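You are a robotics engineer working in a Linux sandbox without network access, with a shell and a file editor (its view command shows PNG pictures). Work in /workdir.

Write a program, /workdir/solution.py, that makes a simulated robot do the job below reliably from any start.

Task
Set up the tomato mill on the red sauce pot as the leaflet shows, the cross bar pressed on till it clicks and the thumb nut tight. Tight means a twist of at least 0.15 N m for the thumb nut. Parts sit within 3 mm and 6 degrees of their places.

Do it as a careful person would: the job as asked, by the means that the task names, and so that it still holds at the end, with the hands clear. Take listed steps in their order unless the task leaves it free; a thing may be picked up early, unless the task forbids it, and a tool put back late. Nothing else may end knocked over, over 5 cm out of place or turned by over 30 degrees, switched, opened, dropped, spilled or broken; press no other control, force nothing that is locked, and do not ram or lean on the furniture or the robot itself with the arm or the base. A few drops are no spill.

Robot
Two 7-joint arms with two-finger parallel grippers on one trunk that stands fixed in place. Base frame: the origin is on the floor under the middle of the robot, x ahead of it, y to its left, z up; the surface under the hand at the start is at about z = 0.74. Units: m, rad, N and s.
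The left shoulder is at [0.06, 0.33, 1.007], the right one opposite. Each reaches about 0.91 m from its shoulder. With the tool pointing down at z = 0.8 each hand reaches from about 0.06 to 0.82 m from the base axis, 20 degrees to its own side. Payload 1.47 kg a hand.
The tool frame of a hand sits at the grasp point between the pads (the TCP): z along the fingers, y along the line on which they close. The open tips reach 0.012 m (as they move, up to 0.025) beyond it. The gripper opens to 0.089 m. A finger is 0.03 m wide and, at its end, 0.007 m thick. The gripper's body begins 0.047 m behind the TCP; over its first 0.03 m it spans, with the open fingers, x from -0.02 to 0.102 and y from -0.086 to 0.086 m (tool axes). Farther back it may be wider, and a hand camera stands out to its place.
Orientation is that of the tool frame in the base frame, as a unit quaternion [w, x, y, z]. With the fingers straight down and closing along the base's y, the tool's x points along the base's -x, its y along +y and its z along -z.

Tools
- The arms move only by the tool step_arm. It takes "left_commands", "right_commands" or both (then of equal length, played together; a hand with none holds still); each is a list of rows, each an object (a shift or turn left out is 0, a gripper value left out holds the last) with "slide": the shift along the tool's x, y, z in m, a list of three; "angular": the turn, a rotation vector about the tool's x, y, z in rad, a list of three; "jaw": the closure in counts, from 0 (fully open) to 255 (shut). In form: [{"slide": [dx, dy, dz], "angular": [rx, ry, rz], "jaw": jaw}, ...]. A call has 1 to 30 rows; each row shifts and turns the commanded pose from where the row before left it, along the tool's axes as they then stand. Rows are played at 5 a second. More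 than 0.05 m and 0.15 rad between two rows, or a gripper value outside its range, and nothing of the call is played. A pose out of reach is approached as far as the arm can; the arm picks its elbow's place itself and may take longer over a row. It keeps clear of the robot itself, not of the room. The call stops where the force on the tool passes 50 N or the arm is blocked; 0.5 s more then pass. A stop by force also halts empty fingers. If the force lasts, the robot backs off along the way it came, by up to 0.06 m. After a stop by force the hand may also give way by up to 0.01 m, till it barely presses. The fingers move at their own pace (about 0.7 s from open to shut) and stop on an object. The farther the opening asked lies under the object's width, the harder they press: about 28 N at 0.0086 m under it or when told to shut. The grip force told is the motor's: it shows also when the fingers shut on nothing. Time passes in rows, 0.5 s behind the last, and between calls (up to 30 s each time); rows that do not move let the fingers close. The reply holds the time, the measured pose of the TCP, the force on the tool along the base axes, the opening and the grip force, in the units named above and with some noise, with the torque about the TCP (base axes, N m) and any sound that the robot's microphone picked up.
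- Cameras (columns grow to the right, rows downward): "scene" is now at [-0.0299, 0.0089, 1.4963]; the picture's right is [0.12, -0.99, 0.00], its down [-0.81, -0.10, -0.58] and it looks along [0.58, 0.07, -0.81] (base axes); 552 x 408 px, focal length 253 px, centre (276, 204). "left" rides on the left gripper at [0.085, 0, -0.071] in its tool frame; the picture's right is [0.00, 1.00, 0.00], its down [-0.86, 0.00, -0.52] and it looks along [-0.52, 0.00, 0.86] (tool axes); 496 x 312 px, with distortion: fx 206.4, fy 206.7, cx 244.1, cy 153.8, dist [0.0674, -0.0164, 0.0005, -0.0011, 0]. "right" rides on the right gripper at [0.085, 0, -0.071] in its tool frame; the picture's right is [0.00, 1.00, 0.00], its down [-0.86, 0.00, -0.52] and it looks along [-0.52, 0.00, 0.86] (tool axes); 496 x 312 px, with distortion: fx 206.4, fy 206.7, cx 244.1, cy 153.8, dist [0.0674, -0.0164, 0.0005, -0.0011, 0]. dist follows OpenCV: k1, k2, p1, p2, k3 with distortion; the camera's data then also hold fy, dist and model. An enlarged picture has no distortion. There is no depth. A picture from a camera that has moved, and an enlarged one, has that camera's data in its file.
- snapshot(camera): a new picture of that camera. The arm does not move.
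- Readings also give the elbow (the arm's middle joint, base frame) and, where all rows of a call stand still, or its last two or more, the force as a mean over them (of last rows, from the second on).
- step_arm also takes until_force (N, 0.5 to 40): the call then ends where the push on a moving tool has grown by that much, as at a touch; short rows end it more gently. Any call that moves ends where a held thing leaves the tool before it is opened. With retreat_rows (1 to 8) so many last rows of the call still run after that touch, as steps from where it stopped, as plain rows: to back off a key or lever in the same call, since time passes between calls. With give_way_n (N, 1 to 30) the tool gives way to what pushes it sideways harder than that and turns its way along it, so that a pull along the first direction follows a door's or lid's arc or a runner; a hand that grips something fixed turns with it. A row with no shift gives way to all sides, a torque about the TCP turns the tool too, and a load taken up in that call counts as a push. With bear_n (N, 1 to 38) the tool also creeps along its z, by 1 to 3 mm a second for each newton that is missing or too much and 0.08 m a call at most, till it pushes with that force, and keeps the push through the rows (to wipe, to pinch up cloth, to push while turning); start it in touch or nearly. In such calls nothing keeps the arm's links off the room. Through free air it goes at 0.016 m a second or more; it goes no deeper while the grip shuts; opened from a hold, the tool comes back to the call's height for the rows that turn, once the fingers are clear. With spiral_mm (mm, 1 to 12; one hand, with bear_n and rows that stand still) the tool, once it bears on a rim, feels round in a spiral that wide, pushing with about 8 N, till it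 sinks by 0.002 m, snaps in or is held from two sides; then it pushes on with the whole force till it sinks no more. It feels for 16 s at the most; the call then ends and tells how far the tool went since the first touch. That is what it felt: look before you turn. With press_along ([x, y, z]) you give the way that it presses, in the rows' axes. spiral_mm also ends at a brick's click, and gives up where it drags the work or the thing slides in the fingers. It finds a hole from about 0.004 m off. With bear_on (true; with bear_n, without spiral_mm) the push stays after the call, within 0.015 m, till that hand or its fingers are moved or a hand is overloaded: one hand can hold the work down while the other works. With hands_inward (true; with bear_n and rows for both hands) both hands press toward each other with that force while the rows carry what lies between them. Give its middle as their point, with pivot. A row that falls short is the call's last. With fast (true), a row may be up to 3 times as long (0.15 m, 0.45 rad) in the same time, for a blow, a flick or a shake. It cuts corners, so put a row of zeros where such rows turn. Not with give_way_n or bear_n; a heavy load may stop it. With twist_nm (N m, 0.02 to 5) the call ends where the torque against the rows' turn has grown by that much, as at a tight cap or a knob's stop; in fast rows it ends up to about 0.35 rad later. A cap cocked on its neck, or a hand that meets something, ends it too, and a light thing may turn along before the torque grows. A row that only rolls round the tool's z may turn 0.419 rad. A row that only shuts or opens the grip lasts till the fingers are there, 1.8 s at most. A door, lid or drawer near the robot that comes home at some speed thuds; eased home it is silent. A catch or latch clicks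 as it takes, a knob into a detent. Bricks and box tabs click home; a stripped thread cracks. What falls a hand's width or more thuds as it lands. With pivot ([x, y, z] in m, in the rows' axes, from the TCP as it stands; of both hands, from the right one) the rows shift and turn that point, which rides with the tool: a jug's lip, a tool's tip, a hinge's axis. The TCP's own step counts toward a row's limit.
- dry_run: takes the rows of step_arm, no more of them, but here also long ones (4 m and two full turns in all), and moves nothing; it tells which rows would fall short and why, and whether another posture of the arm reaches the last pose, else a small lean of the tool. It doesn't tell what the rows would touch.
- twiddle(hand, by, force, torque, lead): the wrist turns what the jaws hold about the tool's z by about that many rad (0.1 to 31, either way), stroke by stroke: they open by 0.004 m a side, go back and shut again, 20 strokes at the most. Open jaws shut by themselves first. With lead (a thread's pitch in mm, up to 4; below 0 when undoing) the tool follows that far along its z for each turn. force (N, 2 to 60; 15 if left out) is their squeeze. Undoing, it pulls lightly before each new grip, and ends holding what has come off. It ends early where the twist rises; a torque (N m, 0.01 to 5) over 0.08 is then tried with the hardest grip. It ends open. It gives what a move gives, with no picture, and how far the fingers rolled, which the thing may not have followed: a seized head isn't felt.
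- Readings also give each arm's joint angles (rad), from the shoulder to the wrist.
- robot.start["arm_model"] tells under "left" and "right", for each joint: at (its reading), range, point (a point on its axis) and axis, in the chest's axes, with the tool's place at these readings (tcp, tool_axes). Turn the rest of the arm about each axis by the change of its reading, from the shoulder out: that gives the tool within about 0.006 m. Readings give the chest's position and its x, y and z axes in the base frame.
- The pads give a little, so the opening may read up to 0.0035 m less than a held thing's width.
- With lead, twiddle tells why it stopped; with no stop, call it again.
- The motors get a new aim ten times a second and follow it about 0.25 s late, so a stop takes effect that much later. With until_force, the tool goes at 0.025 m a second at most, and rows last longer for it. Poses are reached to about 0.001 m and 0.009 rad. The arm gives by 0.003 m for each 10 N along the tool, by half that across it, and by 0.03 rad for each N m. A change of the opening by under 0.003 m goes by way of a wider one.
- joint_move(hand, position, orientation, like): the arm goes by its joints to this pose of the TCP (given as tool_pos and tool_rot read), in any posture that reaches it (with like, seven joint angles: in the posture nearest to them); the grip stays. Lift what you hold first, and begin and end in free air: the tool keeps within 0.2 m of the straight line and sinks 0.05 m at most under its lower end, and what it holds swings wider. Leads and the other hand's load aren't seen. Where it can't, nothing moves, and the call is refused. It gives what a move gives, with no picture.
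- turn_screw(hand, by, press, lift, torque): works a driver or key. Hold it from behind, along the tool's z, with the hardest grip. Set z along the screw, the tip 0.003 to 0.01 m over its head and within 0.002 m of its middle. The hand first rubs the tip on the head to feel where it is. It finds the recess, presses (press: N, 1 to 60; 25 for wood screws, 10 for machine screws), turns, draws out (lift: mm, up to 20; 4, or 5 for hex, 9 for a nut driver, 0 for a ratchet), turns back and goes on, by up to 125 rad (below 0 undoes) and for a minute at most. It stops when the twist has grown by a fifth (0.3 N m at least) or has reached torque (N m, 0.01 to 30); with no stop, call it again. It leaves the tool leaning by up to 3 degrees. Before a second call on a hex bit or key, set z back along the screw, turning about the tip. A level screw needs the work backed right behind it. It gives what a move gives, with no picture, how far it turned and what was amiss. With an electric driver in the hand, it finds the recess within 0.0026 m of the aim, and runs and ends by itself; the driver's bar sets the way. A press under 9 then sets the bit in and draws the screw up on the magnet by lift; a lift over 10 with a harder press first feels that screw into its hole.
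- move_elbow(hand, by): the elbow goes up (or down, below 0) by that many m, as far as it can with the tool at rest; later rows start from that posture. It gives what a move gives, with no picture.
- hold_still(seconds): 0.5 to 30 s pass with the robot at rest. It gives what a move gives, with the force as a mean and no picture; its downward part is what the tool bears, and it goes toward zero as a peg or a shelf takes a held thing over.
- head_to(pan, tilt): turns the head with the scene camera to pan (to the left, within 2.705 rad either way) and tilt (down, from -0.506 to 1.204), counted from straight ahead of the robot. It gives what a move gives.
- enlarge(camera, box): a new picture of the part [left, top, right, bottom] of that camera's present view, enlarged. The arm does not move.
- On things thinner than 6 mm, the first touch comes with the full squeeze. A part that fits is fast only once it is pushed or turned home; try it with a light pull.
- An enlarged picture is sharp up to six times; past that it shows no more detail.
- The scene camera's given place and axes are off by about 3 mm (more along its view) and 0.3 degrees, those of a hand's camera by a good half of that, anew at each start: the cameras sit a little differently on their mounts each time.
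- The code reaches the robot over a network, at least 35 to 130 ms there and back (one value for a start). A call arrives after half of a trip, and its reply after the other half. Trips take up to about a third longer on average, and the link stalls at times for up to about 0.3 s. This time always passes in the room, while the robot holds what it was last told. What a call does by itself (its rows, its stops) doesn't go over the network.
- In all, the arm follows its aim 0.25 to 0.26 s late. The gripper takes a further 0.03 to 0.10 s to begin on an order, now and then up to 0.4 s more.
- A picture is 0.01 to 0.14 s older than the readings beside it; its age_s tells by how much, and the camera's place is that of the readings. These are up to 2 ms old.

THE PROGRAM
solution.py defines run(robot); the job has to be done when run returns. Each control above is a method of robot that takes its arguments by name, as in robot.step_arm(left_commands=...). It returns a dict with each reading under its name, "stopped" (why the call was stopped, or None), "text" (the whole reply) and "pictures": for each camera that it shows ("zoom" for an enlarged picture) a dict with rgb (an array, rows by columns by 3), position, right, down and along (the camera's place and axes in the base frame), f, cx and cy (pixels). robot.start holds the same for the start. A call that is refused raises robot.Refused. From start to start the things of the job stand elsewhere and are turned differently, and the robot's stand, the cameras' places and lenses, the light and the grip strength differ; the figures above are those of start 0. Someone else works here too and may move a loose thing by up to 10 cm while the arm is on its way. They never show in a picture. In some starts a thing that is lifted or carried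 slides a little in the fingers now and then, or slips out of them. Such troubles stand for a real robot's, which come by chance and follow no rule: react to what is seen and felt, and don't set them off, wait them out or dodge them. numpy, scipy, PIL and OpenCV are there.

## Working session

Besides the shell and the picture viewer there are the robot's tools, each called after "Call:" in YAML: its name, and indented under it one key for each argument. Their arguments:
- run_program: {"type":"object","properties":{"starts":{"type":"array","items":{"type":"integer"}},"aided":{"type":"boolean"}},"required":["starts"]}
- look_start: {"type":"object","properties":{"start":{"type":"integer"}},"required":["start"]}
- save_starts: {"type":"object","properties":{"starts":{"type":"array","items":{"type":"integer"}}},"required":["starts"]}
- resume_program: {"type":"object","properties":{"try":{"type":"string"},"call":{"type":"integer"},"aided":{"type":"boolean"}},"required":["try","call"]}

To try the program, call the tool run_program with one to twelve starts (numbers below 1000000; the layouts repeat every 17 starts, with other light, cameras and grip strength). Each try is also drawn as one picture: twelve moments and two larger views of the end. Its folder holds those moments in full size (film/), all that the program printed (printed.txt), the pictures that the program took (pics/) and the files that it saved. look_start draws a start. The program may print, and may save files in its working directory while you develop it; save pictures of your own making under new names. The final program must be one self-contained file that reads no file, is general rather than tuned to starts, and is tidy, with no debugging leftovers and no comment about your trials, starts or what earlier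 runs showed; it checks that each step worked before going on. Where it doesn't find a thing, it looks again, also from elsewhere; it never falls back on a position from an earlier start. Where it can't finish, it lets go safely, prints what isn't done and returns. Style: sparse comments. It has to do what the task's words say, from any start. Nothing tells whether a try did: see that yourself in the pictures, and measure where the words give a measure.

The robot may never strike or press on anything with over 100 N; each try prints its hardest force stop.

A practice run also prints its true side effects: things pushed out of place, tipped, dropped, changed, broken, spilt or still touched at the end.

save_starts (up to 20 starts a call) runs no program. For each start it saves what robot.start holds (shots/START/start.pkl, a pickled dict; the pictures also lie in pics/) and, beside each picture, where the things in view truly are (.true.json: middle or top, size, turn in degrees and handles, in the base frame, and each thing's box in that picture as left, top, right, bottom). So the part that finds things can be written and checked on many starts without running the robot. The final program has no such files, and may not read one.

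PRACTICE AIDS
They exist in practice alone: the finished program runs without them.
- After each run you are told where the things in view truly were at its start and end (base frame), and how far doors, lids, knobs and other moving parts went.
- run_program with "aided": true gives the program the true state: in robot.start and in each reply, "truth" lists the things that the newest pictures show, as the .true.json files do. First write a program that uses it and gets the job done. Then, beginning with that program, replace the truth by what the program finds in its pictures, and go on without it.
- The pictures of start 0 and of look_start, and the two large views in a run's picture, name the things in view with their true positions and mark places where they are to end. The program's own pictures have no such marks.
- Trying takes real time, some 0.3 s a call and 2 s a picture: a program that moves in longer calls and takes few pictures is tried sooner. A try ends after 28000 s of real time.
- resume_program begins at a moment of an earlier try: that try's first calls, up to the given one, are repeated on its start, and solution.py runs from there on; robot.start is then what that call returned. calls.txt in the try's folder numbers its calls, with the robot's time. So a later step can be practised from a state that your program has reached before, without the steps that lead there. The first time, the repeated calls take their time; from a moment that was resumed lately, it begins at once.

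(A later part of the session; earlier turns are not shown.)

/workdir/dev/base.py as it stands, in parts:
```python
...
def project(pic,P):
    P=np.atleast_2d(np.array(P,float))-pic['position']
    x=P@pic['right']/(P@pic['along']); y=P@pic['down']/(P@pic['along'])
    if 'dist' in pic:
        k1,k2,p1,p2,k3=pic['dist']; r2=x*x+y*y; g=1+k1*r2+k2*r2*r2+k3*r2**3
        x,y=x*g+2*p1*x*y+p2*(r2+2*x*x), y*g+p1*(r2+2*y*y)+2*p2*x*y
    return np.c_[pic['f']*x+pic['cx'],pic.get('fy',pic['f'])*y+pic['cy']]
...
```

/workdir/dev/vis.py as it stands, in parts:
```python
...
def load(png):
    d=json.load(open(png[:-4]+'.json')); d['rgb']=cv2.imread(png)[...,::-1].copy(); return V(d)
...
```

View /tmp/a.png

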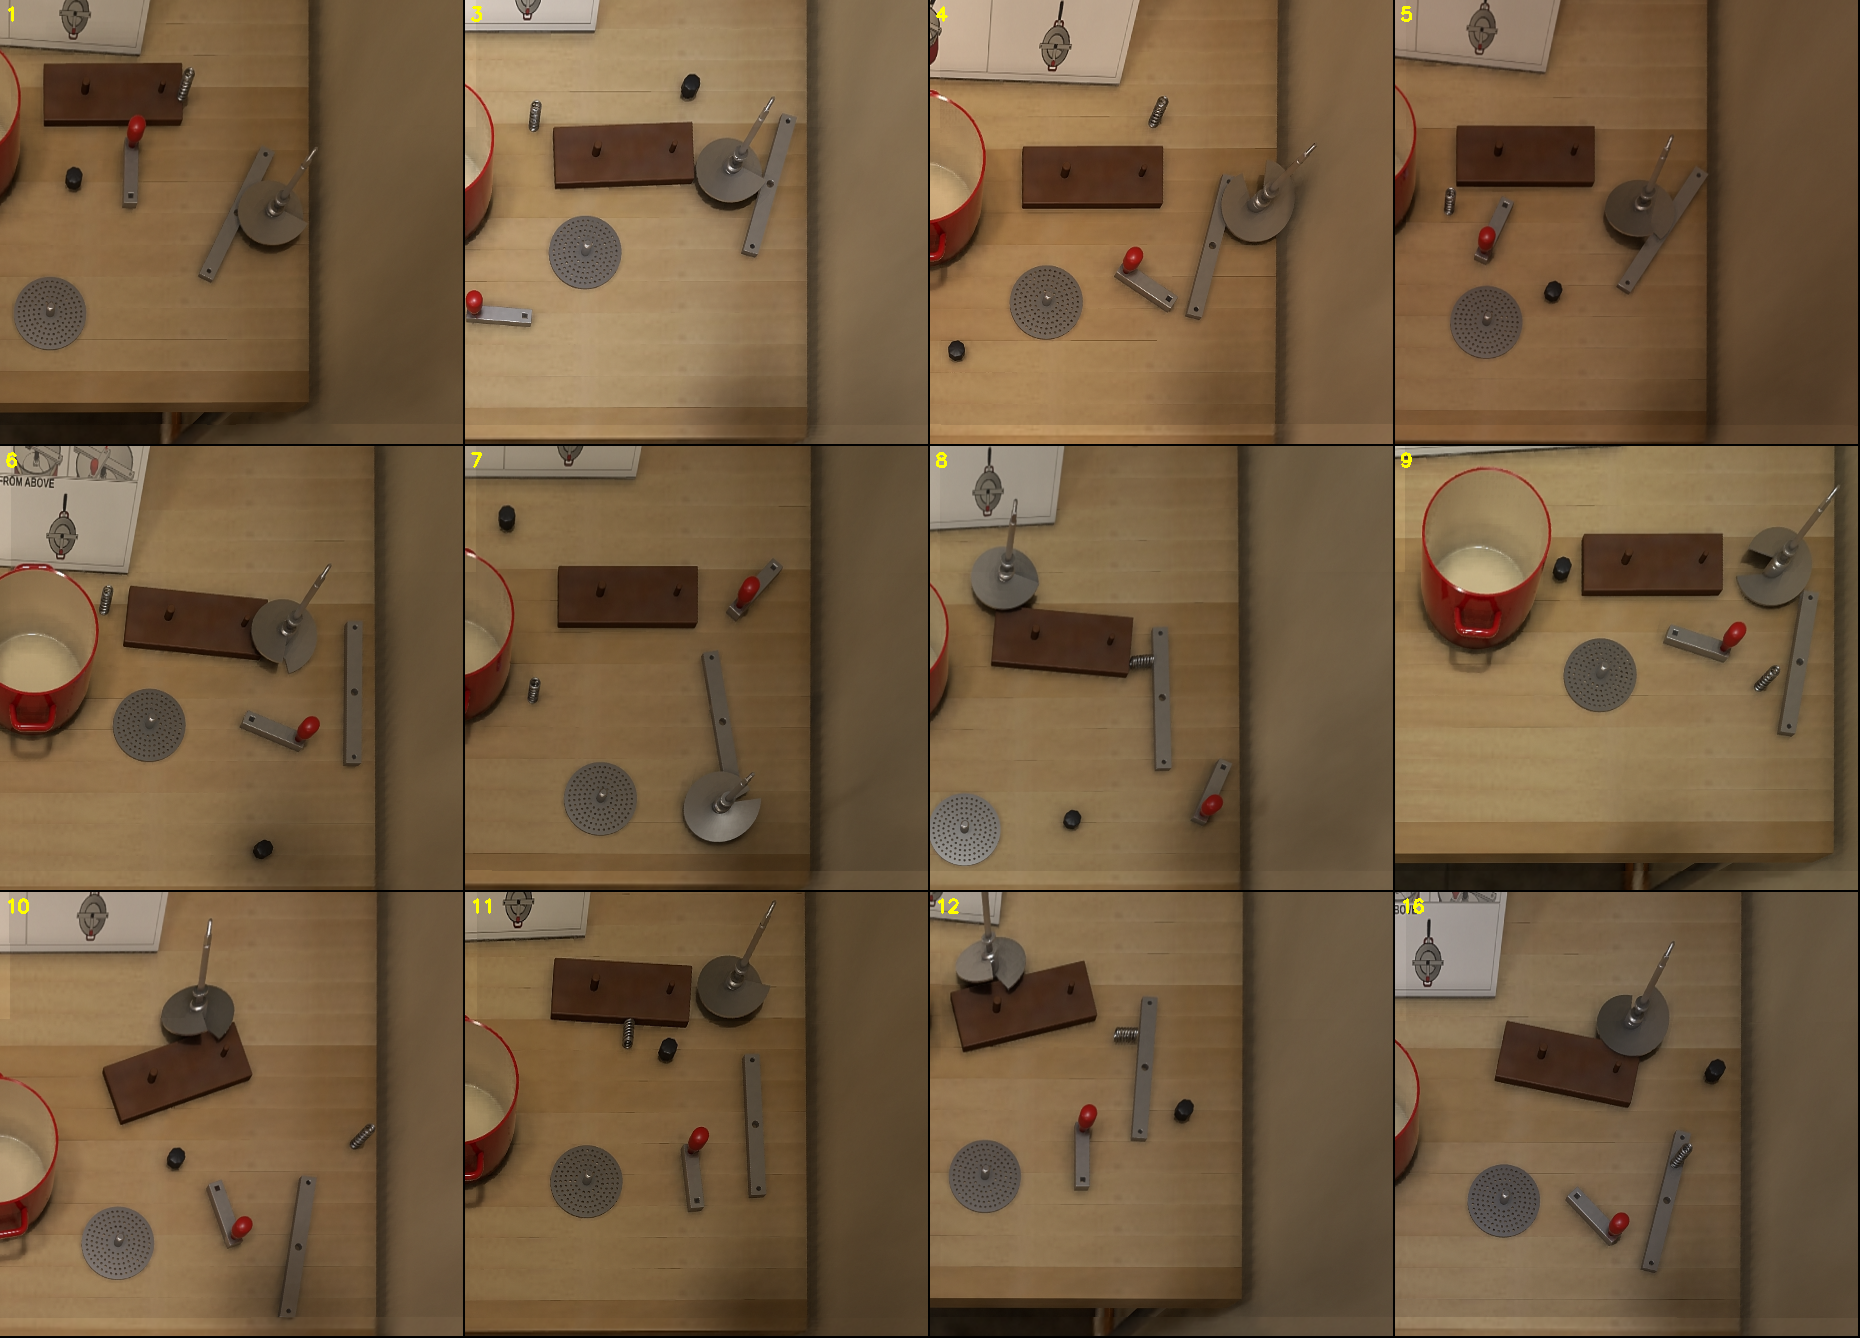

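```bash
cd /workdir; ls; ls dev; cat dev/base.py; cat dev/kin.py; cat dev/exp.py
```

```text
dev
pics
runs
shots
solution.py
start0
base.py
bowl0.npy
exp.py
he_left0.npy
he_right0.npy
kin.py
m1.py
m2.py
m3.py
m4.py
m5.py
mont.py
vis.py
import numpy as np, cv2, pickle
from scipy.spatial.transform import Rotation as Rot

def q2R(q): return Rot.from_quat([q[1],q[2],q[3],q[0]]).as_matrix()
def R2q(R):
    q=Rot.from_matrix(R).as_quat(); return [float(q[3]),float(q[0]),float(q[1]),float(q[2])]
def Rz(a): return Rot.from_rotvec([0,0,a]).as_matrix()
def Ry(a): return Rot.from_rotvec([0,a,0]).as_matrix()
def Rx(a): return Rot.from_rotvec([a,0,0]).as_matrix()
DOWN=np.diag([-1.,1.,-1.])
def down(yaw=0.,pitch=0.): return Rz(yaw)@DOWN@Ry(pitch)

class B:
    def __init__(s,robot):
        s.r=robot; s.last=robot.start; s.n=0
    def pose(s,h): return np.array(s.last[h+'_tool_pos']),q2R(s.last[h+'_tool_rot'])
    def rows(s,p0,R0,p1,R1,step=0.04,ang=0.14):
        rv=Rot.from_matrix(R0.T@R1).as_rotvec(); d=np.array(p1)-p0
        n=max(1,int(np.ceil(max(np.linalg.norm(d)/step,np.linalg.norm(rv)/ang))))
        out=[];R=R0
        for i in range(n):
            out.append({'slide':(R.T@d/n).tolist(),'angular':(rv/n).tolist()}); R=R@Rot.from_rotvec(rv/n).as_matrix()
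        return out
    def step(s,h,rows,**k):
        s.last=s.r.step_arm(**{h+'_commands':rows},**k); return s.last
    def go(s,h,p,R=None,jaw=None,step=0.04,**k):
        p0,R0=s.pose(h)
        if R is None: R=R0
        rows=s.rows(p0,R0,p,R,step)
        if jaw is not None: rows[0]['jaw']=jaw
        for i in range(0,len(rows),30):
            o=s.step(h,rows[i:i+30],**k)
            if o['stopped']: print('STOP',o['stopped']); break
        return o
    def save(s,name,o):
        pickle.dump(o,open(name+'.pkl','wb'))
def project(pic,P):
    P=np.atleast_2d(np.array(P,float))-pic['position']
    x=P@pic['right']/(P@pic['along']); y=P@pic['down']/(P@pic['along'])
    if 'dist' in pic:
        k1,k2,p1,p2,k3=pic['dist']; r2=x*x+y*y; g=1+k1*r2+k2*r2*r2+k3*r2**3
        x,y=x*g+2*p1*x*y+p2*(r2+2*x*x), y*g+p1*(r2+2*y*y)+2*p2*x*y
    return np.c_[pic['f']*x+pic['cx'],pic.get('fy',pic['f'])*y+pic['cy']]
def zoom_at(b,cam,P,half):
    pic=b.r.snapshot(camera=cam)['pictures'][cam]
    u=project(pic,P)[0]; d=(np.array(P)-pic['position'])@pic['along']
    H,W=pic['rgb'].shape[:2]
    hh=half*pic['f']/d; hw=hh*W/H
    box=[int(max(0,u[0]-hw)),int(max(0,u[1]-hh)),int(min(W,u[0]+hw)),int(min(H,u[1]+hh))]
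    return b.r.enlarge(camera=cam,box=box)
def cam_at(P,dist,yaw,pitch):
    R=down(yaw,pitch); along=R@np.array([-0.517,0,0.856])
    return np.array(P)-along*dist-R@np.array([0.085,0,-0.071]),R
CAM_T=np.array([0.085,0,-0.071])
def nominal(b,h):
    p,R=b.pose(h); s=dict(rgb=0,f=206.4,fy=206.7,cx=244.1,cy=153.8,dist=[0.0674,-0.0164,0.0005,-0.0011,0])
    a=np.radians(31.13)
    d=dict(s); d.pop('rgb')
    d.update(position=p+R@CAM_T,right=R[:,1],down=R@np.array([-np.cos(a),0,-np.sin(a)]),along=R@np.array([-np.sin(a),0,np.cos(a)]))
    return d
def zoom2(b,h,P,half):
    pic=nominal(b,h)
    u=project(pic,P)[0]; d=(np.array(P)-pic['position'])@pic['along']
    H,W=312,496
    hh=half*pic['f']/d; hw=hh*W/H
    box=[int(max(0,u[0]-hw)),int(max(0,u[1]-hh)),int(min(W,u[0]+hw)),int(min(H,u[1]+hh))]
    return b.r.enlarge(camera=h,box=box)
def path(b,h,p1,yaw0,yaw1,pitch0,pitch1,still=3):
    p0,R0=b.pose(h); p1=np.array(p1,float)
    n=max(1,int(np.ceil(max(np.linalg.norm(p1-p0)/0.045,np.hypot(yaw1-yaw0,pitch1-pitch0)/0.13))))
    rows=[];p,R=p0,R0
    for i in range(1,n+1):
        t=i/n; pn=p0+(p1-p0)*t; Rn=down(yaw0+(yaw1-yaw0)*t,pitch0+(pitch1-pitch0)*t)
        rows+=b.rows(p,R,pn,Rn,0.049,0.149); p,R=pn,Rn
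    rows+=[{}]*still
    for i in range(0,len(rows),30): o=b.step(h,rows[i:i+30])
    pm,Rm=b.pose(h)
    print(h,'err mm',np.round((pm-p1)*1000,1),'mrad',np.round(Rot.from_matrix(Rm@R.T).as_rotvec()*1000,1),o[h+'_joint angles'],o['stopped'],[l for l in o['text'].split('\n') if 'reach' in l])
    return o
class Kin:
    def __init__(s,start,h):
        m=start['arm_model'][h]; c=np.array(start['chest position'])
        s.at=np.array(m['at']); s.lim=np.array(m['range']); s.pt=np.array(m['point'])+c
        s.ax=np.array(m['axis']); s.ax/=np.linalg.norm(s.ax,axis=1)[:,None]
        s.tcp=np.array(m['tcp'])+c; s.R=Rot.from_matrix(np.array(m['tool_axes']).T).as_matrix()
        s.sh=s.pt[0]; s.sgn=np.sign(s.ax[0,2])
    def fk(s,q):
        R=np.eye(3);t=np.zeros(3);P=[];A=[]
        for i in range(7):
            P.append(R@s.pt[i]+t);A.append(R@s.ax[i])
            Ri=cv2.Rodrigues(s.ax[i]*(q[i]-s.at[i]))[0]
            t=t+R@(s.pt[i]-Ri@s.pt[i]);R=R@Ri
        return R@s.tcp+t,R@s.R,np.array(P),np.array(A)
    def ik(s,p,R,q3=0.):
        p=np.array(p,float)
        w=p-R[:,2]*0.247-s.sh; az=np.arctan2(w[1],w[0])
        wa=(np.arctan2(R[1,0]-R[0,1]*-1*0,R[0,0])-az+np.pi)%(2*np.pi)-np.pi
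        q=np.array([s.sgn*az,0.2,q3,1.6,0,1.2,-s.sgn*wa]); free=[0,1,3,4,5,6]
        for it in range(60):
            pc,Rc,P,A=s.fk(q)
            e=np.r_[p-pc,0.3*cv2.Rodrigues(R@Rc.T)[0].ravel()]
            if np.linalg.norm(e)<1e-4:
                return q if np.all((q>s.lim[:,0]+0.03)&(q<s.lim[:,1]-0.03)) and q[3]>0.45 else None
            J=np.vstack([np.cross(A,pc-P).T,0.3*A.T])[:,free]
            d=np.linalg.solve(J.T@J+1e-4*np.eye(6),J.T@e)
            q[free]+=d*min(1,0.4/np.abs(d).max())
        return None
def tool(psi,tilt=0.):
    return down(psi+np.pi,tilt)
def jm(b,h,p,R,q3=0.):
    k=Kin(b.r.start,h); q=k.ik(p,R,q3)
    if q is None: print('no ik',p); return None
    b.last=o=b.r.joint_move(hand=h,position=[float(x) for x in p],orientation=R2q(R),like=q.tolist())
    pm,Rm=b.pose(h)
    print(h,'jm err mm',np.round((pm-p)*1000,1),'mrad',np.round(Rot.from_matrix(Rm@R.T).as_rotvec()*1000,1),np.round(o[h+'_joint angles']-q,2),o['stopped'],'t',o['t'])
    return o
Z=np.array([0,0,1.])
def U(a): return np.array([np.cos(a),np.sin(a),0.])
class A:
    def __init__(s,b,h):
        s.b=b;s.h=h;s.k=Kin(b.r.start,h);s.sync()
    def sync(s): s.p,s.R=s.b.pose(s.h)
    def jm(s,p,R,q3=0.):
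        o=jm(s.b,s.h,np.array(p,float),R,q3); s.p,s.R=np.array(p,float),R; return o
    def go(s,p,R=None,step=0.04,still=0,**k):
        R=s.R if R is None else R
        rows=s.b.rows(s.p,s.R,p,R,step)+[{}]*still
        o=s.b.step(s.h,rows,**k); s.p,s.R=np.array(p,float),R
        if o['stopped'] or k: s.sync()
        return o
    def by(s,d,**k): return s.go(s.p+d,**k)
    def jaw(s,gap):
        o=s.b.step(s.h,[{'jaw':int(round(255*(1-gap/0.0889)))},{}]); s.rep('jaw'); return o
    def rep(s,tag):
        o=s.b.last;h=s.h
        extra=[l for l in o['text'].split('\n') if not any(l.startswith(k) for k in ('t:','left_','right_','chest','head','left joints','right joints'))]
        print(tag,h,'t',o['t'],o[h+'_tool_pos'],'F',o[h+'_wrist_force'],'M',o[h+'_wrist_torque'],'gap',o[h+'_finger_gap'],o[h+'_grasp_force'],o['stopped'],extra)
    def hold(s,tag,t=1):
        s.b.last=s.b.r.hold_still(seconds=t); s.rep(tag)
LOG=[]
def look(b,cam,P,half,tag,names=()):
    if cam=='scene':
        pic=b.r.start['pictures']['scene'] if 'scene' in b.r.start['pictures'] else b.scene
        u=project(pic,P)[0]; d=(np.array(P)-pic['position'])@pic['along']; hh=half*pic['f']/d; hw=hh*552/408
        o=b.r.enlarge(camera='scene',box=[int(max(0,u[0]-hw)),int(max(0,u[1]-hh)),int(min(552,u[0]+hw)),int(min(408,u[1]+hh))])
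    else: o=zoom2(b,cam,P,half)
    LOG.append((tag,cam,b.last,o['pictures']['zoom'],o.get('truth'))); pickle.dump(LOG,open('log.pkl','wb'))
    for t in o.get('truth',[]):
        if any(n in t['name'] for n in names): print('   ',tag,t['name'],t['centre'],'yaw',t['yaw'],'tilt',t['tilt'],t['foot_top_z'])
    return {t['name']:t for t in o.get('truth',[])}
```

```bash
cd /workdir; cat dev/vis.py; ls runs; cat runs/007_start17/calls.txt | head -80
```

```text
import numpy as np, cv2, pickle, json, sys
from scipy.spatial.transform import Rotation as Rot
from scipy.optimize import least_squares
def rod(v): return cv2.Rodrigues(np.array(v,float))[0]
class V:
    def __init__(s,pic):
        s.rgb=pic['rgb']; s.p0=np.array(pic['position'],float)
        s.R0=Rot.from_matrix(np.array([pic['right'],pic['down'],pic['along']]).T).as_matrix()
        s.f=pic['f']; s.c=np.array([pic['cx'],pic['cy']]); s.set(np.zeros(6))
        lab=cv2.cvtColor(s.rgb.astype(np.float32)/255,cv2.COLOR_RGB2Lab)*np.float32([1,1.5,1.5])
        s.im=cv2.GaussianBlur(lab,(0,0),0.7)
    def set(s,d): s.p=s.p0+s.R0@d[:3]; s.R=s.R0@rod(d[3:])
    def pr(s,P):
        X=(np.asarray(P)-s.p)@s.R; return s.f*X[...,:2]/X[...,2:]+s.c
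    def ray(s,u):
        u=np.asarray(u,float); d=np.concatenate([(u-s.c)/s.f,np.ones(u.shape[:-1]+(1,))],-1)@s.R.T
        return d/np.linalg.norm(d,axis=-1,keepdims=True)
    def onz(s,u,z):
        d=s.ray(u); return s.p+d*((z-s.p[2])/d[...,2:])
def load(png):
    d=json.load(open(png[:-4]+'.json')); d['rgb']=cv2.imread(png)[...,::-1].copy(); return V(d)
def circle(c,r,n=90,a0=0,a1=2*np.pi):
    a=np.linspace(a0,a1,n,endpoint=False)+(a1-a0)/n/2
    P=np.c_[np.cos(a),np.sin(a),0*a]*r+c; T=np.c_[-np.sin(a),np.cos(a),0*a]
    return np.stack([P,P+1e-4*T],1)
def seg(a,b,n=8):
    a=np.array(a,float);b=np.array(b,float); t=(np.arange(n)+.5)[:,None]/n; P=a+(b-a)*t
    return np.stack([P,P+1e-4*(b-a)/np.linalg.norm(b-a)],1)
def poly(pts,n=4):
    return np.concatenate([seg(pts[i],pts[(i+1)%len(pts)],n) for i in range(len(pts))])
def edges(v,E,rad):
    U=v.pr(E); u=U[:,0]; t=U[:,1]-u; t/=np.linalg.norm(t,axis=1)[:,None]+1e-12; n=np.c_[t[:,1],-t[:,0]]
    s=np.arange(-rad-1,rad+1.01,0.5)
    G=u[:,None,None]+s[None,:,None,None]*n[:,None,None]+np.array([-1.5,0,1.5])[None,None,:,None]*t[:,None,None]
    G=G.astype(np.float32).reshape(len(u),-1,2)
    prof=cv2.remap(v.im,G[...,0],G[...,1],cv2.INTER_LINEAR,borderMode=cv2.BORDER_REPLICATE).reshape(len(u),len(s),3,3).mean(2)
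    g=np.linalg.norm(prof[:,2:]-prof[:,:-2],axis=2); s=s[1:-1]
    pk=np.zeros_like(g); pk[:,1:-1]=g[:,1:-1]*((g[:,1:-1]>=g[:,2:])&(g[:,1:-1]>=g[:,:-2]))
    k=np.clip((np.sqrt(pk)*np.exp(-0.5*(s/(0.8*rad))**2)).argmax(1),1,len(s)-2); i=np.arange(len(u))
    a,b,c=g[i,k-1],g[i,k],g[i,k+1]; off=s[k]+0.25*(a-c)/np.minimum(a-2*b+c,-1e-6)*(pk[i,k]>0)
    H,W=v.im.shape[:2]; ok=(u[:,0]>2)&(u[:,0]<W-3)&(u[:,1]>2)&(u[:,1]<H-3)
    m=pk[i,k]
    return u+off[:,None]*n,n,ok*m/(m+2)
def fit(views,model,x0,rads=(8,5,3,2,2),prior=None,scale=None):
    x=np.array(x0,float)
    for rad in rads:
        obs=[edges(v,model(x,v),rad) for v in views]
        def res(x):
            r=[((v.pr(model(x,v)[:,0])-u)*n).sum(1)*w for v,(u,n,w) in zip(views,obs)]
            if prior: r.append(prior(x))
            return np.concatenate(r)
        o=least_squares(res,x,loss='cauchy',f_scale=max(0.4,rad/6),x_scale='jac',max_nfev=8); x=o.x
    print('rms',np.median(np.abs(o.fun[o.fun!=0])))
    return x
def draw(v,E,sc=2,col=(0,255,0),im=None):
    if im is None: im=cv2.resize(v.rgb[...,::-1],None,fx=sc,fy=sc,interpolation=cv2.INTER_CUBIC).copy()
    for u in v.pr(E[:,0] if E.ndim==3 else E):
        if np.all(np.abs(u)<5000): cv2.circle(im,(int(round((u[0]+.5)*sc-.5)),int(round((u[1]+.5)*sc-.5))),0 if sc<2 else 1,col,-1)
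    return im
def sheet(ims,cols,out):
    H=max(i.shape[0] for i in ims);W=max(i.shape[1] for i in ims)
    ims=[cv2.copyMakeBorder(i,0,H-i.shape[0]+2,0,W-i.shape[1]+2,0) for i in ims]
    while len(ims)%cols: ims.append(np.zeros_like(ims[0]))
    cv2.imwrite(out,np.vstack([np.hstack(ims[i:i+cols]) for i in range(0,len(ims),cols)]))
def Rz(a): return rod([0,0,a])
def tube(E,r,eye,sides=(1,-1)):
    t=E[:,1]-E[:,0]; n=np.cross(t,E[:,0]-eye); n/=np.linalg.norm(n,axis=1)[:,None]
    return np.concatenate([E+s*r*n[:,None] for s in sides])
def tri(vs,us):
    A=0;b=0
    for v,u in zip(vs,us):
        d=v.ray(np.array(u,float)); M=np.eye(3)-np.outer(d,d); A=A+M;b=b+M@v.p
    return np.linalg.solve(A,b)
002_start0
003_start0
004_start0
005_start0
006_start0
007_start0
007_start17
008_start17
008_start18
008_start19
008_start20
008_start21
008_start22
009_start23
009_start24
009_start25
009_start26
009_start27
009_start28
009_start29
009_start30
009_start31
009_start32
009_start33
1 1.8 s joint_move
2 3.2 s step_arm
3 4.4 s step_arm
4 5.9 s step_arm
5 7.5 s step_arm
6 7.5 s enlarge
7 9.1 s step_arm
8 10.7 s hold_still
9 10.7 s enlarge
10 11.7 s step_arm
11 11.8 s enlarge
12 12.8 s step_arm
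13 12.8 s enlarge
14 13.8 s step_arm
15 13.9 s enlarge
16 14.9 s step_arm
17 14.9 s enlarge
18 18.5 s hold_still
19 18.8 s enlarge
20 22.2 s step_arm
21 23.7 s hold_still
22 23.8 s enlarge
23 23.9 s enlarge
24 25.1 s step_arm
25 27.7 s step_arm
26 29.3 s hold_still
27 29.3 s enlarge
28 30.5 s step_arm
29 31.5 s step_arm
30 32.5 s step_arm
31 34.5 s joint_move
32 34.6 s enlarge
33 38.6 s joint_move
34 40.1 s step_arm
35 41.1 s step_arm
36 42.5 s step_arm
37 43.7 s step_arm
38 45.0 s step_arm
39 46.6 s hold_still
40 46.7 s enlarge
41 49.3 s step_arm
42 52.2 s step_arm
43 52.3 s enlarge
44 53.9 s step_arm
45 56.6 s step_arm
46 56.9 s enlarge
47 58.1 s step_arm
48 59.4 s step_arm
49 59.4 s enlarge
```

```bash
cd /workdir; ls pics | head -50; cat solution.py | tail -60; python3 -c "
import json
print(json.dumps(json.load(open('shots/0/pics/000_scene.true.json')),indent=0)[:3000])"
```

```text
def tool(psi,tilt=0.):
    return down(psi+np.pi,tilt)
def jm(b,h,p,R,q3=0.):
    k=Kin(b.r.start,h); q=k.ik(p,R,q3)
    if q is None: print('no ik',p); return None
    b.last=o=b.r.joint_move(hand=h,position=[float(x) for x in p],orientation=R2q(R),like=q.tolist())
    pm,Rm=b.pose(h)
    print(h,'jm err mm',np.round((pm-p)*1000,1),'mrad',np.round(Rot.from_matrix(Rm@R.T).as_rotvec()*1000,1),np.round(o[h+'_joint angles']-q,2),o['stopped'],'t',o['t'])
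    return o
Z=np.array([0,0,1.])
def U(a): return np.array([np.cos(a),np.sin(a),0.])
class A:
    def __init__(s,b,h):
        s.b=b;s.h=h;s.k=Kin(b.r.start,h);s.sync()
    def sync(s): s.p,s.R=s.b.pose(s.h)
    def jm(s,p,R,q3=0.):
        o=jm(s.b,s.h,np.array(p,float),R,q3); s.p,s.R=np.array(p,float),R; return o
    def go(s,p,R=None,step=0.04,still=0,**k):
        R=s.R if R is None else R
        rows=s.b.rows(s.p,s.R,p,R,step)+[{}]*still
        o=s.b.step(s.h,rows,**k); s.p,s.R=np.array(p,float),R
        if o['stopped'] or k: s.sync()
        return o
    def by(s,d,**k): return s.go(s.p+d,**k)
    def jaw(s,gap):
        o=s.b.step(s.h,[{'jaw':int(round(255*(1-gap/0.0889)))},{}]); s.rep('jaw'); return o
    def rep(s,tag):
        o=s.b.last;h=s.h
        extra=[l for l in o['text'].split('\n') if not any(l.startswith(k) for k in ('t:','left_','right_','chest','head','left joints','right joints'))]
        print(tag,h,'t',o['t'],o[h+'_tool_pos'],'F',o[h+'_wrist_force'],'M',o[h+'_wrist_torque'],'gap',o[h+'_finger_gap'],o[h+'_grasp_force'],o['stopped'],extra)
    def hold(s,tag,t=1):
        s.b.last=s.b.r.hold_still(seconds=t); s.rep(tag)
LOG=[]
def look(b,cam,P,half,tag,names=()):
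    if cam=='scene':
        pic=b.r.start['pictures']['scene'] if 'scene' in b.r.start['pictures'] else b.scene
        u=project(pic,P)[0]; d=(np.array(P)-pic['position'])@pic['along']; hh=half*pic['f']/d; hw=hh*552/408
        o=b.r.enlarge(camera='scene',box=[int(max(0,u[0]-hw)),int(max(0,u[1]-hh)),int(min(552,u[0]+hw)),int(min(408,u[1]+hh))])
    else: o=zoom2(b,cam,P,half)
    LOG.append((tag,cam,b.last,o['pictures']['zoom'],o.get('truth'))); pickle.dump(LOG,open('log.pkl','wb'))
    for t in o.get('truth',[]):
        if any(n in t['name'] for n in names): print('   ',tag,t['name'],t['centre'],'yaw',t['yaw'],'tilt',t['tilt'],t['foot_top_z'])
    return {t['name']:t for t in o.get('truth',[])}
def run(robot):
    b=B(robot); L=A(b,'left'); Rr=A(b,'right')
    L.jm([0.30,0.42,1.28],tool(0.2))
    p,R=b.pose('right')
    if p[1]<-0.3: Rr.go([p[0],-0.29,p[2]+0.05])
    Rr.jm([0.30,-0.31,1.30],tool(0.1))
    o=robot.head_to(pan=0.0,tilt=0.93); print(o['pictures'].keys(), [l for l in o['text'].split('\n') if 'press' in l or 'stop' in l])
    o=robot.snapshot(camera='scene'); pic=o['pictures']['scene']; out=dict(full=pic,truth={t['name']:t for t in o['truth']},tiles=[])
    U_=project(pic,[[x,y,z] for x in (0.25,0.9) for y in (-0.68,0.55) for z in (0.74,0.86)])
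    lo=np.maximum(U_.min(0),0); hi=np.minimum(U_.max(0),[552,408])
    w=pic['f']*0.6; h=w*408/552
    nx,ny=int(np.ceil((hi[0]-lo[0])/w)),int(np.ceil((hi[1]-lo[1])/h)); print(nx,ny)
    for y in np.linspace(lo[1],hi[1]-h,ny):
        for x in np.linspace(lo[0],hi[0]-w,nx):
            o=robot.enlarge(camera='scene',box=[int(x),int(y),int(x+w),int(y+h)]); out['tiles'].append(o['pictures']['zoom'])
            out['truth'].update({t['name']:t for t in o['truth']})
    pickle.dump(out,open('survey.pkl','wb'))
{
"time_s": 0.0,
"things": [
{
"name": "sauce pot",
"centre": [
0.592,
0.064,
0.79
],
"size": [
0.249,
0.18,
0.1
],
"yaw": -6.0,
"tilt": 0,
"foot_top_z": [
0.74,
0.84
],
"box": [
257,
155,
307,
202
]
},
{
"name": "mill bowl",
"centre": [
0.451,
0.381,
0.788
],
"size": [
0.226,
0.301,
0.097
],
"yaw": 61.0,
"tilt": 0,
"foot_top_z": [
0.74,
0.837
],
"box": [
148,
164,
224,
227
]
},
{
"name": "sieve disc",
"centre": [
0.363,
-0.13,
0.751
],
"size": [
0.116,
0.116,
0.022
],
"yaw": 104.0,
"tilt": 0,
"foot_top_z": [
0.74,
0.762
],
"box": [
315,
228,
350,
261
]
},
{
"name": "mill paddle",
"centre": [
0.557,
-0.391,
0.8
],
"size": [
0.11,
0.11,
0.12
],
"yaw": 154.0,
"tilt": 0,
"foot_top_z": [
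0.74,
0.86
],
"box": [
390,
183,
421,
217
]
},
{
"name": "coil spring",
"centre": [
0.693,
-0.247,
0.757
],
"size": [
0.017,
0.017,
0.033
],
"yaw": 87.0,
"tilt": 0,
"foot_top_z": [
0.74,
0.773
],
"box": [
359,
166,
366,
174
]
},
{
"name": "mill crank",
"centre": [
0.332,
-0.242,
0.765
],
"size": [
0.104,
0.026,
0.05
],
"yaw": -6.0,
"tilt": 0,
"foot_top_z": [
0.74,
0.79
],
"box": [
364,
236,
376,
273
]
},
{
"name": "cross bar",
"centre": [
0.402,
-0.346,
0.744
],
"size": [
0.226,
0.024,
0.008
],
"yaw": 26.0,
"tilt": 0,
"foot_top_z": [
0.74,
0.748
],
"box": [
376,
212,
423,
273
]
},
{
"name": "thumb nut",
"centre": [
0.551,
-0.226,
0.75
],
"size": [
0.026,
0.026,
0.019
],
"yaw": 13.0,
"tilt": 0,
"foot_top_z": [
0.74,
0.759
],
"box": [
355,
196,
363,
203
]
}
]
}
```

View /workdir/start0/pics/000_scene.png

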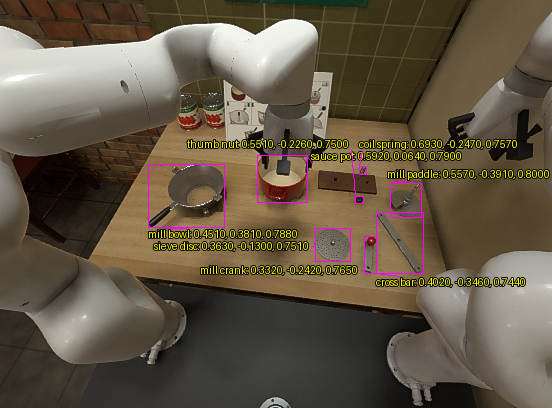

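```bash
cd /workdir; cat runs/007_start17/printed.txt | cut -c1-260 | tail -50; cat >> dev/exp.py <<'EOF'
def truth(b,P=None,half=0.15,show=(),tag=''):
    if P is None: o=b.r.snapshot(camera='scene')
    else:
        pic=b.scene; u=project(pic,P)[0]; d=(np.array(P)-pic['position'])@pic['along']; hh=half*pic['f']/d; hw=hh*552/408
        o=b.r.enlarge(camera='scene',box=[int(max(0,u[0]-hw)),int(max(0,u[1]-hh)),int(min(552,u[0]+hw)),int(min(408,u[1]+hh))])
    if P is None: b.scene=o['pictures']['scene']
    T={t['name'].split()[-1]:t for t in o['truth']}
    for n in show:
        if n in T: t=T[n]; print('   ',tag,n,t['centre'],'yaw',t['yaw'],'tilt',t['tilt'],t['foot_top_z'])
    return T
EOF
```

```text
left jm err mm [-0.3  0.3 -0.2] mrad [-1.9 -5.6 -0.3] [ 0.02 -0.   -0.02  0.   -0.02 -0.01  0.01] None t 1.8
jaw left t 3.2 [0.3888, 0.357, 0.9497] F [0.9, 0.7, 0.2] M [-0.04, 0.02, 0.01] gap 0.0401 0.1 None []
at left t 5.9 [0.4068, 0.3556, 0.8118] F [1.1, 0.8, 0.2] M [0.02, -0.04, -0.01] gap 0.0405 0.1 None []
jaw left t 7.5 [0.4069, 0.3555, 0.8127] F [0.4, 1.0, 0.9] M [-0.11, -0.4, 0.22] gap 0.0043 20.4 None []
    bowl_grasped mill bowl [0.451, 0.38, 0.789] yaw 61.0 tilt 0 [0.74, 0.839]
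lifted left t 10.7 [0.406, 0.3561, 0.844] F [0.7, -0.3, -4.6] M [-0.08, 0.23, -0.01] gap 0.0043 19.9 None []
    bowl_lifted mill bowl [0.451, 0.38, 0.819] yaw 59.0 tilt 3 [0.761, 0.877]
up left t 11.7 [0.4057, 0.3556, 0.8713] F [0.3, -0.1, -4.3] M [-0.05, 0.29, -0.01] gap 0.0043 20.3 None []
    bowl_lifted mill bowl [0.45, 0.379, 0.846] yaw 59.0 tilt 3 [0.789, 0.904]
up left t 12.8 [0.4056, 0.3558, 0.8985] F [0.2, -0.2, -3.8] M [-0.05, 0.22, 0.0] gap 0.0043 20.6 None []
    bowl_lifted mill bowl [0.45, 0.38, 0.874] yaw 59.0 tilt 3 [0.816, 0.931]
up left t 13.8 [0.405, 0.3562, 0.926] F [0.4, 0.3, -3.9] M [-0.07, 0.29, 0.01] gap 0.0043 20.6 None []
    bowl_lifted mill bowl [0.45, 0.38, 0.901] yaw 59.0 tilt 3 [0.843, 0.959]
up left t 14.9 [0.4041, 0.357, 0.9529] F [-0.2, -1.0, -3.9] M [-0.08, 0.28, -0.01] gap 0.0043 20.2 None []
    bowl_lifted mill bowl [0.449, 0.381, 0.928] yaw 59.0 tilt 3 [0.87, 0.986]
wait left t 18.5 [0.4041, 0.3567, 0.9527] F [0.6, 0.0, -3.4] M [-0.06, 0.24, -0.02] gap 0.0043 20.4 None []
    bowl_lifted mill bowl [0.449, 0.381, 0.928] yaw 59.0 tilt 3 [0.87, 0.985]
carry left t 22.2 [0.5059, 0.0269, 0.9507] F [-0.4, -1.2, -4.3] M [-0.15, 0.21, 0.01] gap 0.0043 21.2 None []
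over left t 23.7 [0.5058, 0.0271, 0.9508] F [0.4, -0.7, -3.7] M [-0.17, 0.21, -0.03] gap 0.0043 20.5 None []
    bowl_over sauce pot [0.592, 0.063, 0.79] yaw -6.0 tilt 0 [0.74, 0.84]
    bowl_over mill bowl [0.538, 0.066, 0.925] yaw 81.0 tilt 3 [0.866, 0.984]
low left t 25.1 [0.5076, 0.0282, 0.8976] F [-0.6, -1.4, -4.1] M [-0.12, 0.18, 0.0] gap 0.0043 20.5 None []
touch left t 27.7 [0.5073, 0.0289, 0.8774] F [0.8, 0.9, -2.8] M [-0.06, -0.07, -0.05] gap 0.004 20.4 stopped in row 9 (left hand): the force on the tool changed by as much as was asked; the commanded pose now lies on the row's line, as far along as the tool go
touch left t 29.3 [0.5065, 0.0289, 0.878] F [0.3, -0.6, -2.1] M [-0.01, -0.11, -0.07] gap 0.004 20.4 None []
    bowl_touch sauce pot [0.592, 0.063, 0.79] yaw -6.0 tilt 0 [0.74, 0.84]
    bowl_touch mill bowl [0.538, 0.068, 0.854] yaw 82.0 tilt 1 [0.802, 0.906]
jaw left t 30.5 [0.5073, 0.0286, 0.8774] F [0.8, 0.7, 0.0] M [0.03, 0.01, 0.02] gap 0.0299 0.0 None []
left jm err mm [-0.4  0.   0.3] mrad [ 2. -0.  2.] [-0. -0.  0. -0.  0.  0.  0.] None t 34.5
    bowl_on sauce pot [0.592, 0.063, 0.79] yaw -6.0 tilt 0 [0.74, 0.84]
    bowl_on mill bowl [0.538, 0.069, 0.852] yaw 82.0 tilt 0 [0.804, 0.901]
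right jm err mm [-0.5  0.1  0.4] mrad [ 4.3  1.  -1.2] [-0.01 -0.    0.01  0.    0.01  0.   -0.01] None t 38.6
jaw right t 40.1 [0.3584, -0.1328, 0.8721] F [-0.5, 0.0, -0.6] M [-0.03, -0.01, 0.04] gap 0.0352 0.1 None []
at right t 42.5 [0.3587, -0.1322, 0.7711] F [0.2, 0.8, 0.0] M [0.0, 0.0, 0.01] gap 0.0352 0.1 None []
jaw right t 43.7 [0.3589, -0.1325, 0.7711] F [0.2, 0.1, 0.8] M [0.02, -0.07, 0.01] gap 0.0141 21.8 None []
lifted right t 46.6 [0.3585, -0.132, 0.8003] F [0.0, 0.2, -1.3] M [-0.01, -0.03, -0.02] gap 0.0141 21.9 None []
    disc_lifted sieve disc [0.363, -0.129, 0.78] yaw 104.0 tilt 0 [0.769, 0.791]
    disc_over sieve disc [0.592, 0.063, 0.935] yaw 104.0 tilt 1 [0.923, 0.946]
low right t 53.9 [0.5886, 0.062, 0.8609] F [-0.6, -0.8, -0.9] M [-0.04, -0.01, 0.0] gap 0.0141 21.6 None ['hardest press of base, trunk or arm so far: 56 N', 'stops so far: 1']
touch right t 56.6 [0.5888, 0.0616, 0.8445] F [0.8, 0.3, -0.1] M [0.05, -0.01, 0.0] gap 0.0141 21.8 stopped in row 11 (right hand): the force on the tool changed by as much as was asked; the commanded pose now lies on the row's line, as far along as the tool g
[0.58791008 0.06086511 0.84557237]
jaw right t 58.1 [0.588, 0.0613, 0.8448] F [-0.5, -0.4, 0.9] M [-0.02, 0.0, 0.03] gap 0.0306 0.1 None ['hardest press of base, trunk or arm so far: 56 N', 'stops so far: 1']
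    disc_in sauce pot [0.592, 0.063, 0.79] yaw -6.0 tilt 0 [0.74, 0.84]
    disc_in mill bowl [0.539, 0.07, 0.852] yaw 82.0 tilt 0 [0.804, 0.901]
    disc_in sieve disc [0.593, 0.064, 0.824] yaw 106.0 tilt 6 [0.805, 0.843]
```

```bash
cd /workdir; python3 -c "
import pickle,numpy as np
s=pickle.load(open('shots/0/start.pkl','rb'))
print(s.keys()); print(s['arm_model']['right']); print(s['text'][:1500])
"
```

```text
dict_keys(['stopped', 'text', 't', 'left_tool_pos', 'left_tool_rot', 'left_wrist_force', 'left_wrist_torque', 'left_finger_gap', 'left_grasp_force', 'left_joint angles', 'left_elbow', 'right_tool_pos', 'right_tool_rot', 'right_wrist_force', 'right_wrist_torque', 'right_finger_gap', 'right_grasp_force', 'right_joint angles', 'right_elbow', 'chest position', 'chest axes', 'head pan, tilt', 'pictures', 'arm_model'])
{'at': [-1.08856, -0.47246, 0.7381, 1.93766, 0.31119, 1.56556, 2.73231], 'range': [[-3.05433, 3.05433], [-2.02458, 2.05949], [-3.05433, 3.05433], [-0.05236, 3.15905], [-3.05433, 3.05433], [-1.65806, 3.10669], [-3.05433, 3.05433]], 'point': [[0.06, -0.33, 0.0], [0.06, -0.33, 0.0], [-0.0018, -0.2119, 0.2609], [0.0455, -0.2261, 0.2786], [0.3695, -0.3408, 0.3506], [0.3695, -0.3408, 0.3506], [0.4392, -0.3711, 0.2536]], 'axis': [[0.0, 0.0, 1.0], [0.8859, 0.4638, 0.0], [-0.211, 0.4031, 0.8905], [0.3774, 0.8739, -0.3062], [0.9174, -0.398, -0.0052], [0.398, 0.9174, -0.0001], [0.0, 0.0, -1.0]], 'slides': [False, False, False, False, False, False, False], 'tcp': [0.4392, -0.3711, 0.1038], 'tool_axes': [[-1.0, 0.0, 0.0], [0.0, 1.0, 0.0], [0.0, 0.0, -1.0]]}
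t: 0.0
left_tool_pos: [0.3903, 0.035, 1.0679]
left_tool_rot: [0.0, 0.0, 1.0, 0.0]
left_wrist_force: [0.1, 0.3, -0.3]
left_wrist_torque: [-0.01, 0.01, 0.02]
left_finger_gap: 0.0889
left_grasp_force: 0.2
left_joint angles: [0.574, -0.127, 0.145, 1.888, 0.019, 1.377, -2.428]
left_elbow: [0.0691, 0.3147, 1.3044]
right_tool_pos: [0.4391, -0.3712, 1.1108]
right_tool_rot: [0.0, 0.0, 1.0, 0.0]
right_wrist_force: [0.6, 0.4, -0.3]
right_wrist_torque: [0.02, 0.01, 0.0]
right_finger_gap: 0.0888
right_grasp_force: 0.0
right_joint angles: [-1.089, -0.473, 0.738, 1.937, 0.311, 1.566, 2.731]
right_elbow: [0.0443, -0.2253, 1.2869]
chest position: [-0.0001, -0.0001, 1.0068]
chest axes: [[1.0, 0.0, 0.0], [0.0, 1.0, 0.0], [0.0, 0.0, 1.0]]
head pan, tilt: [0.122, 0.951]
```

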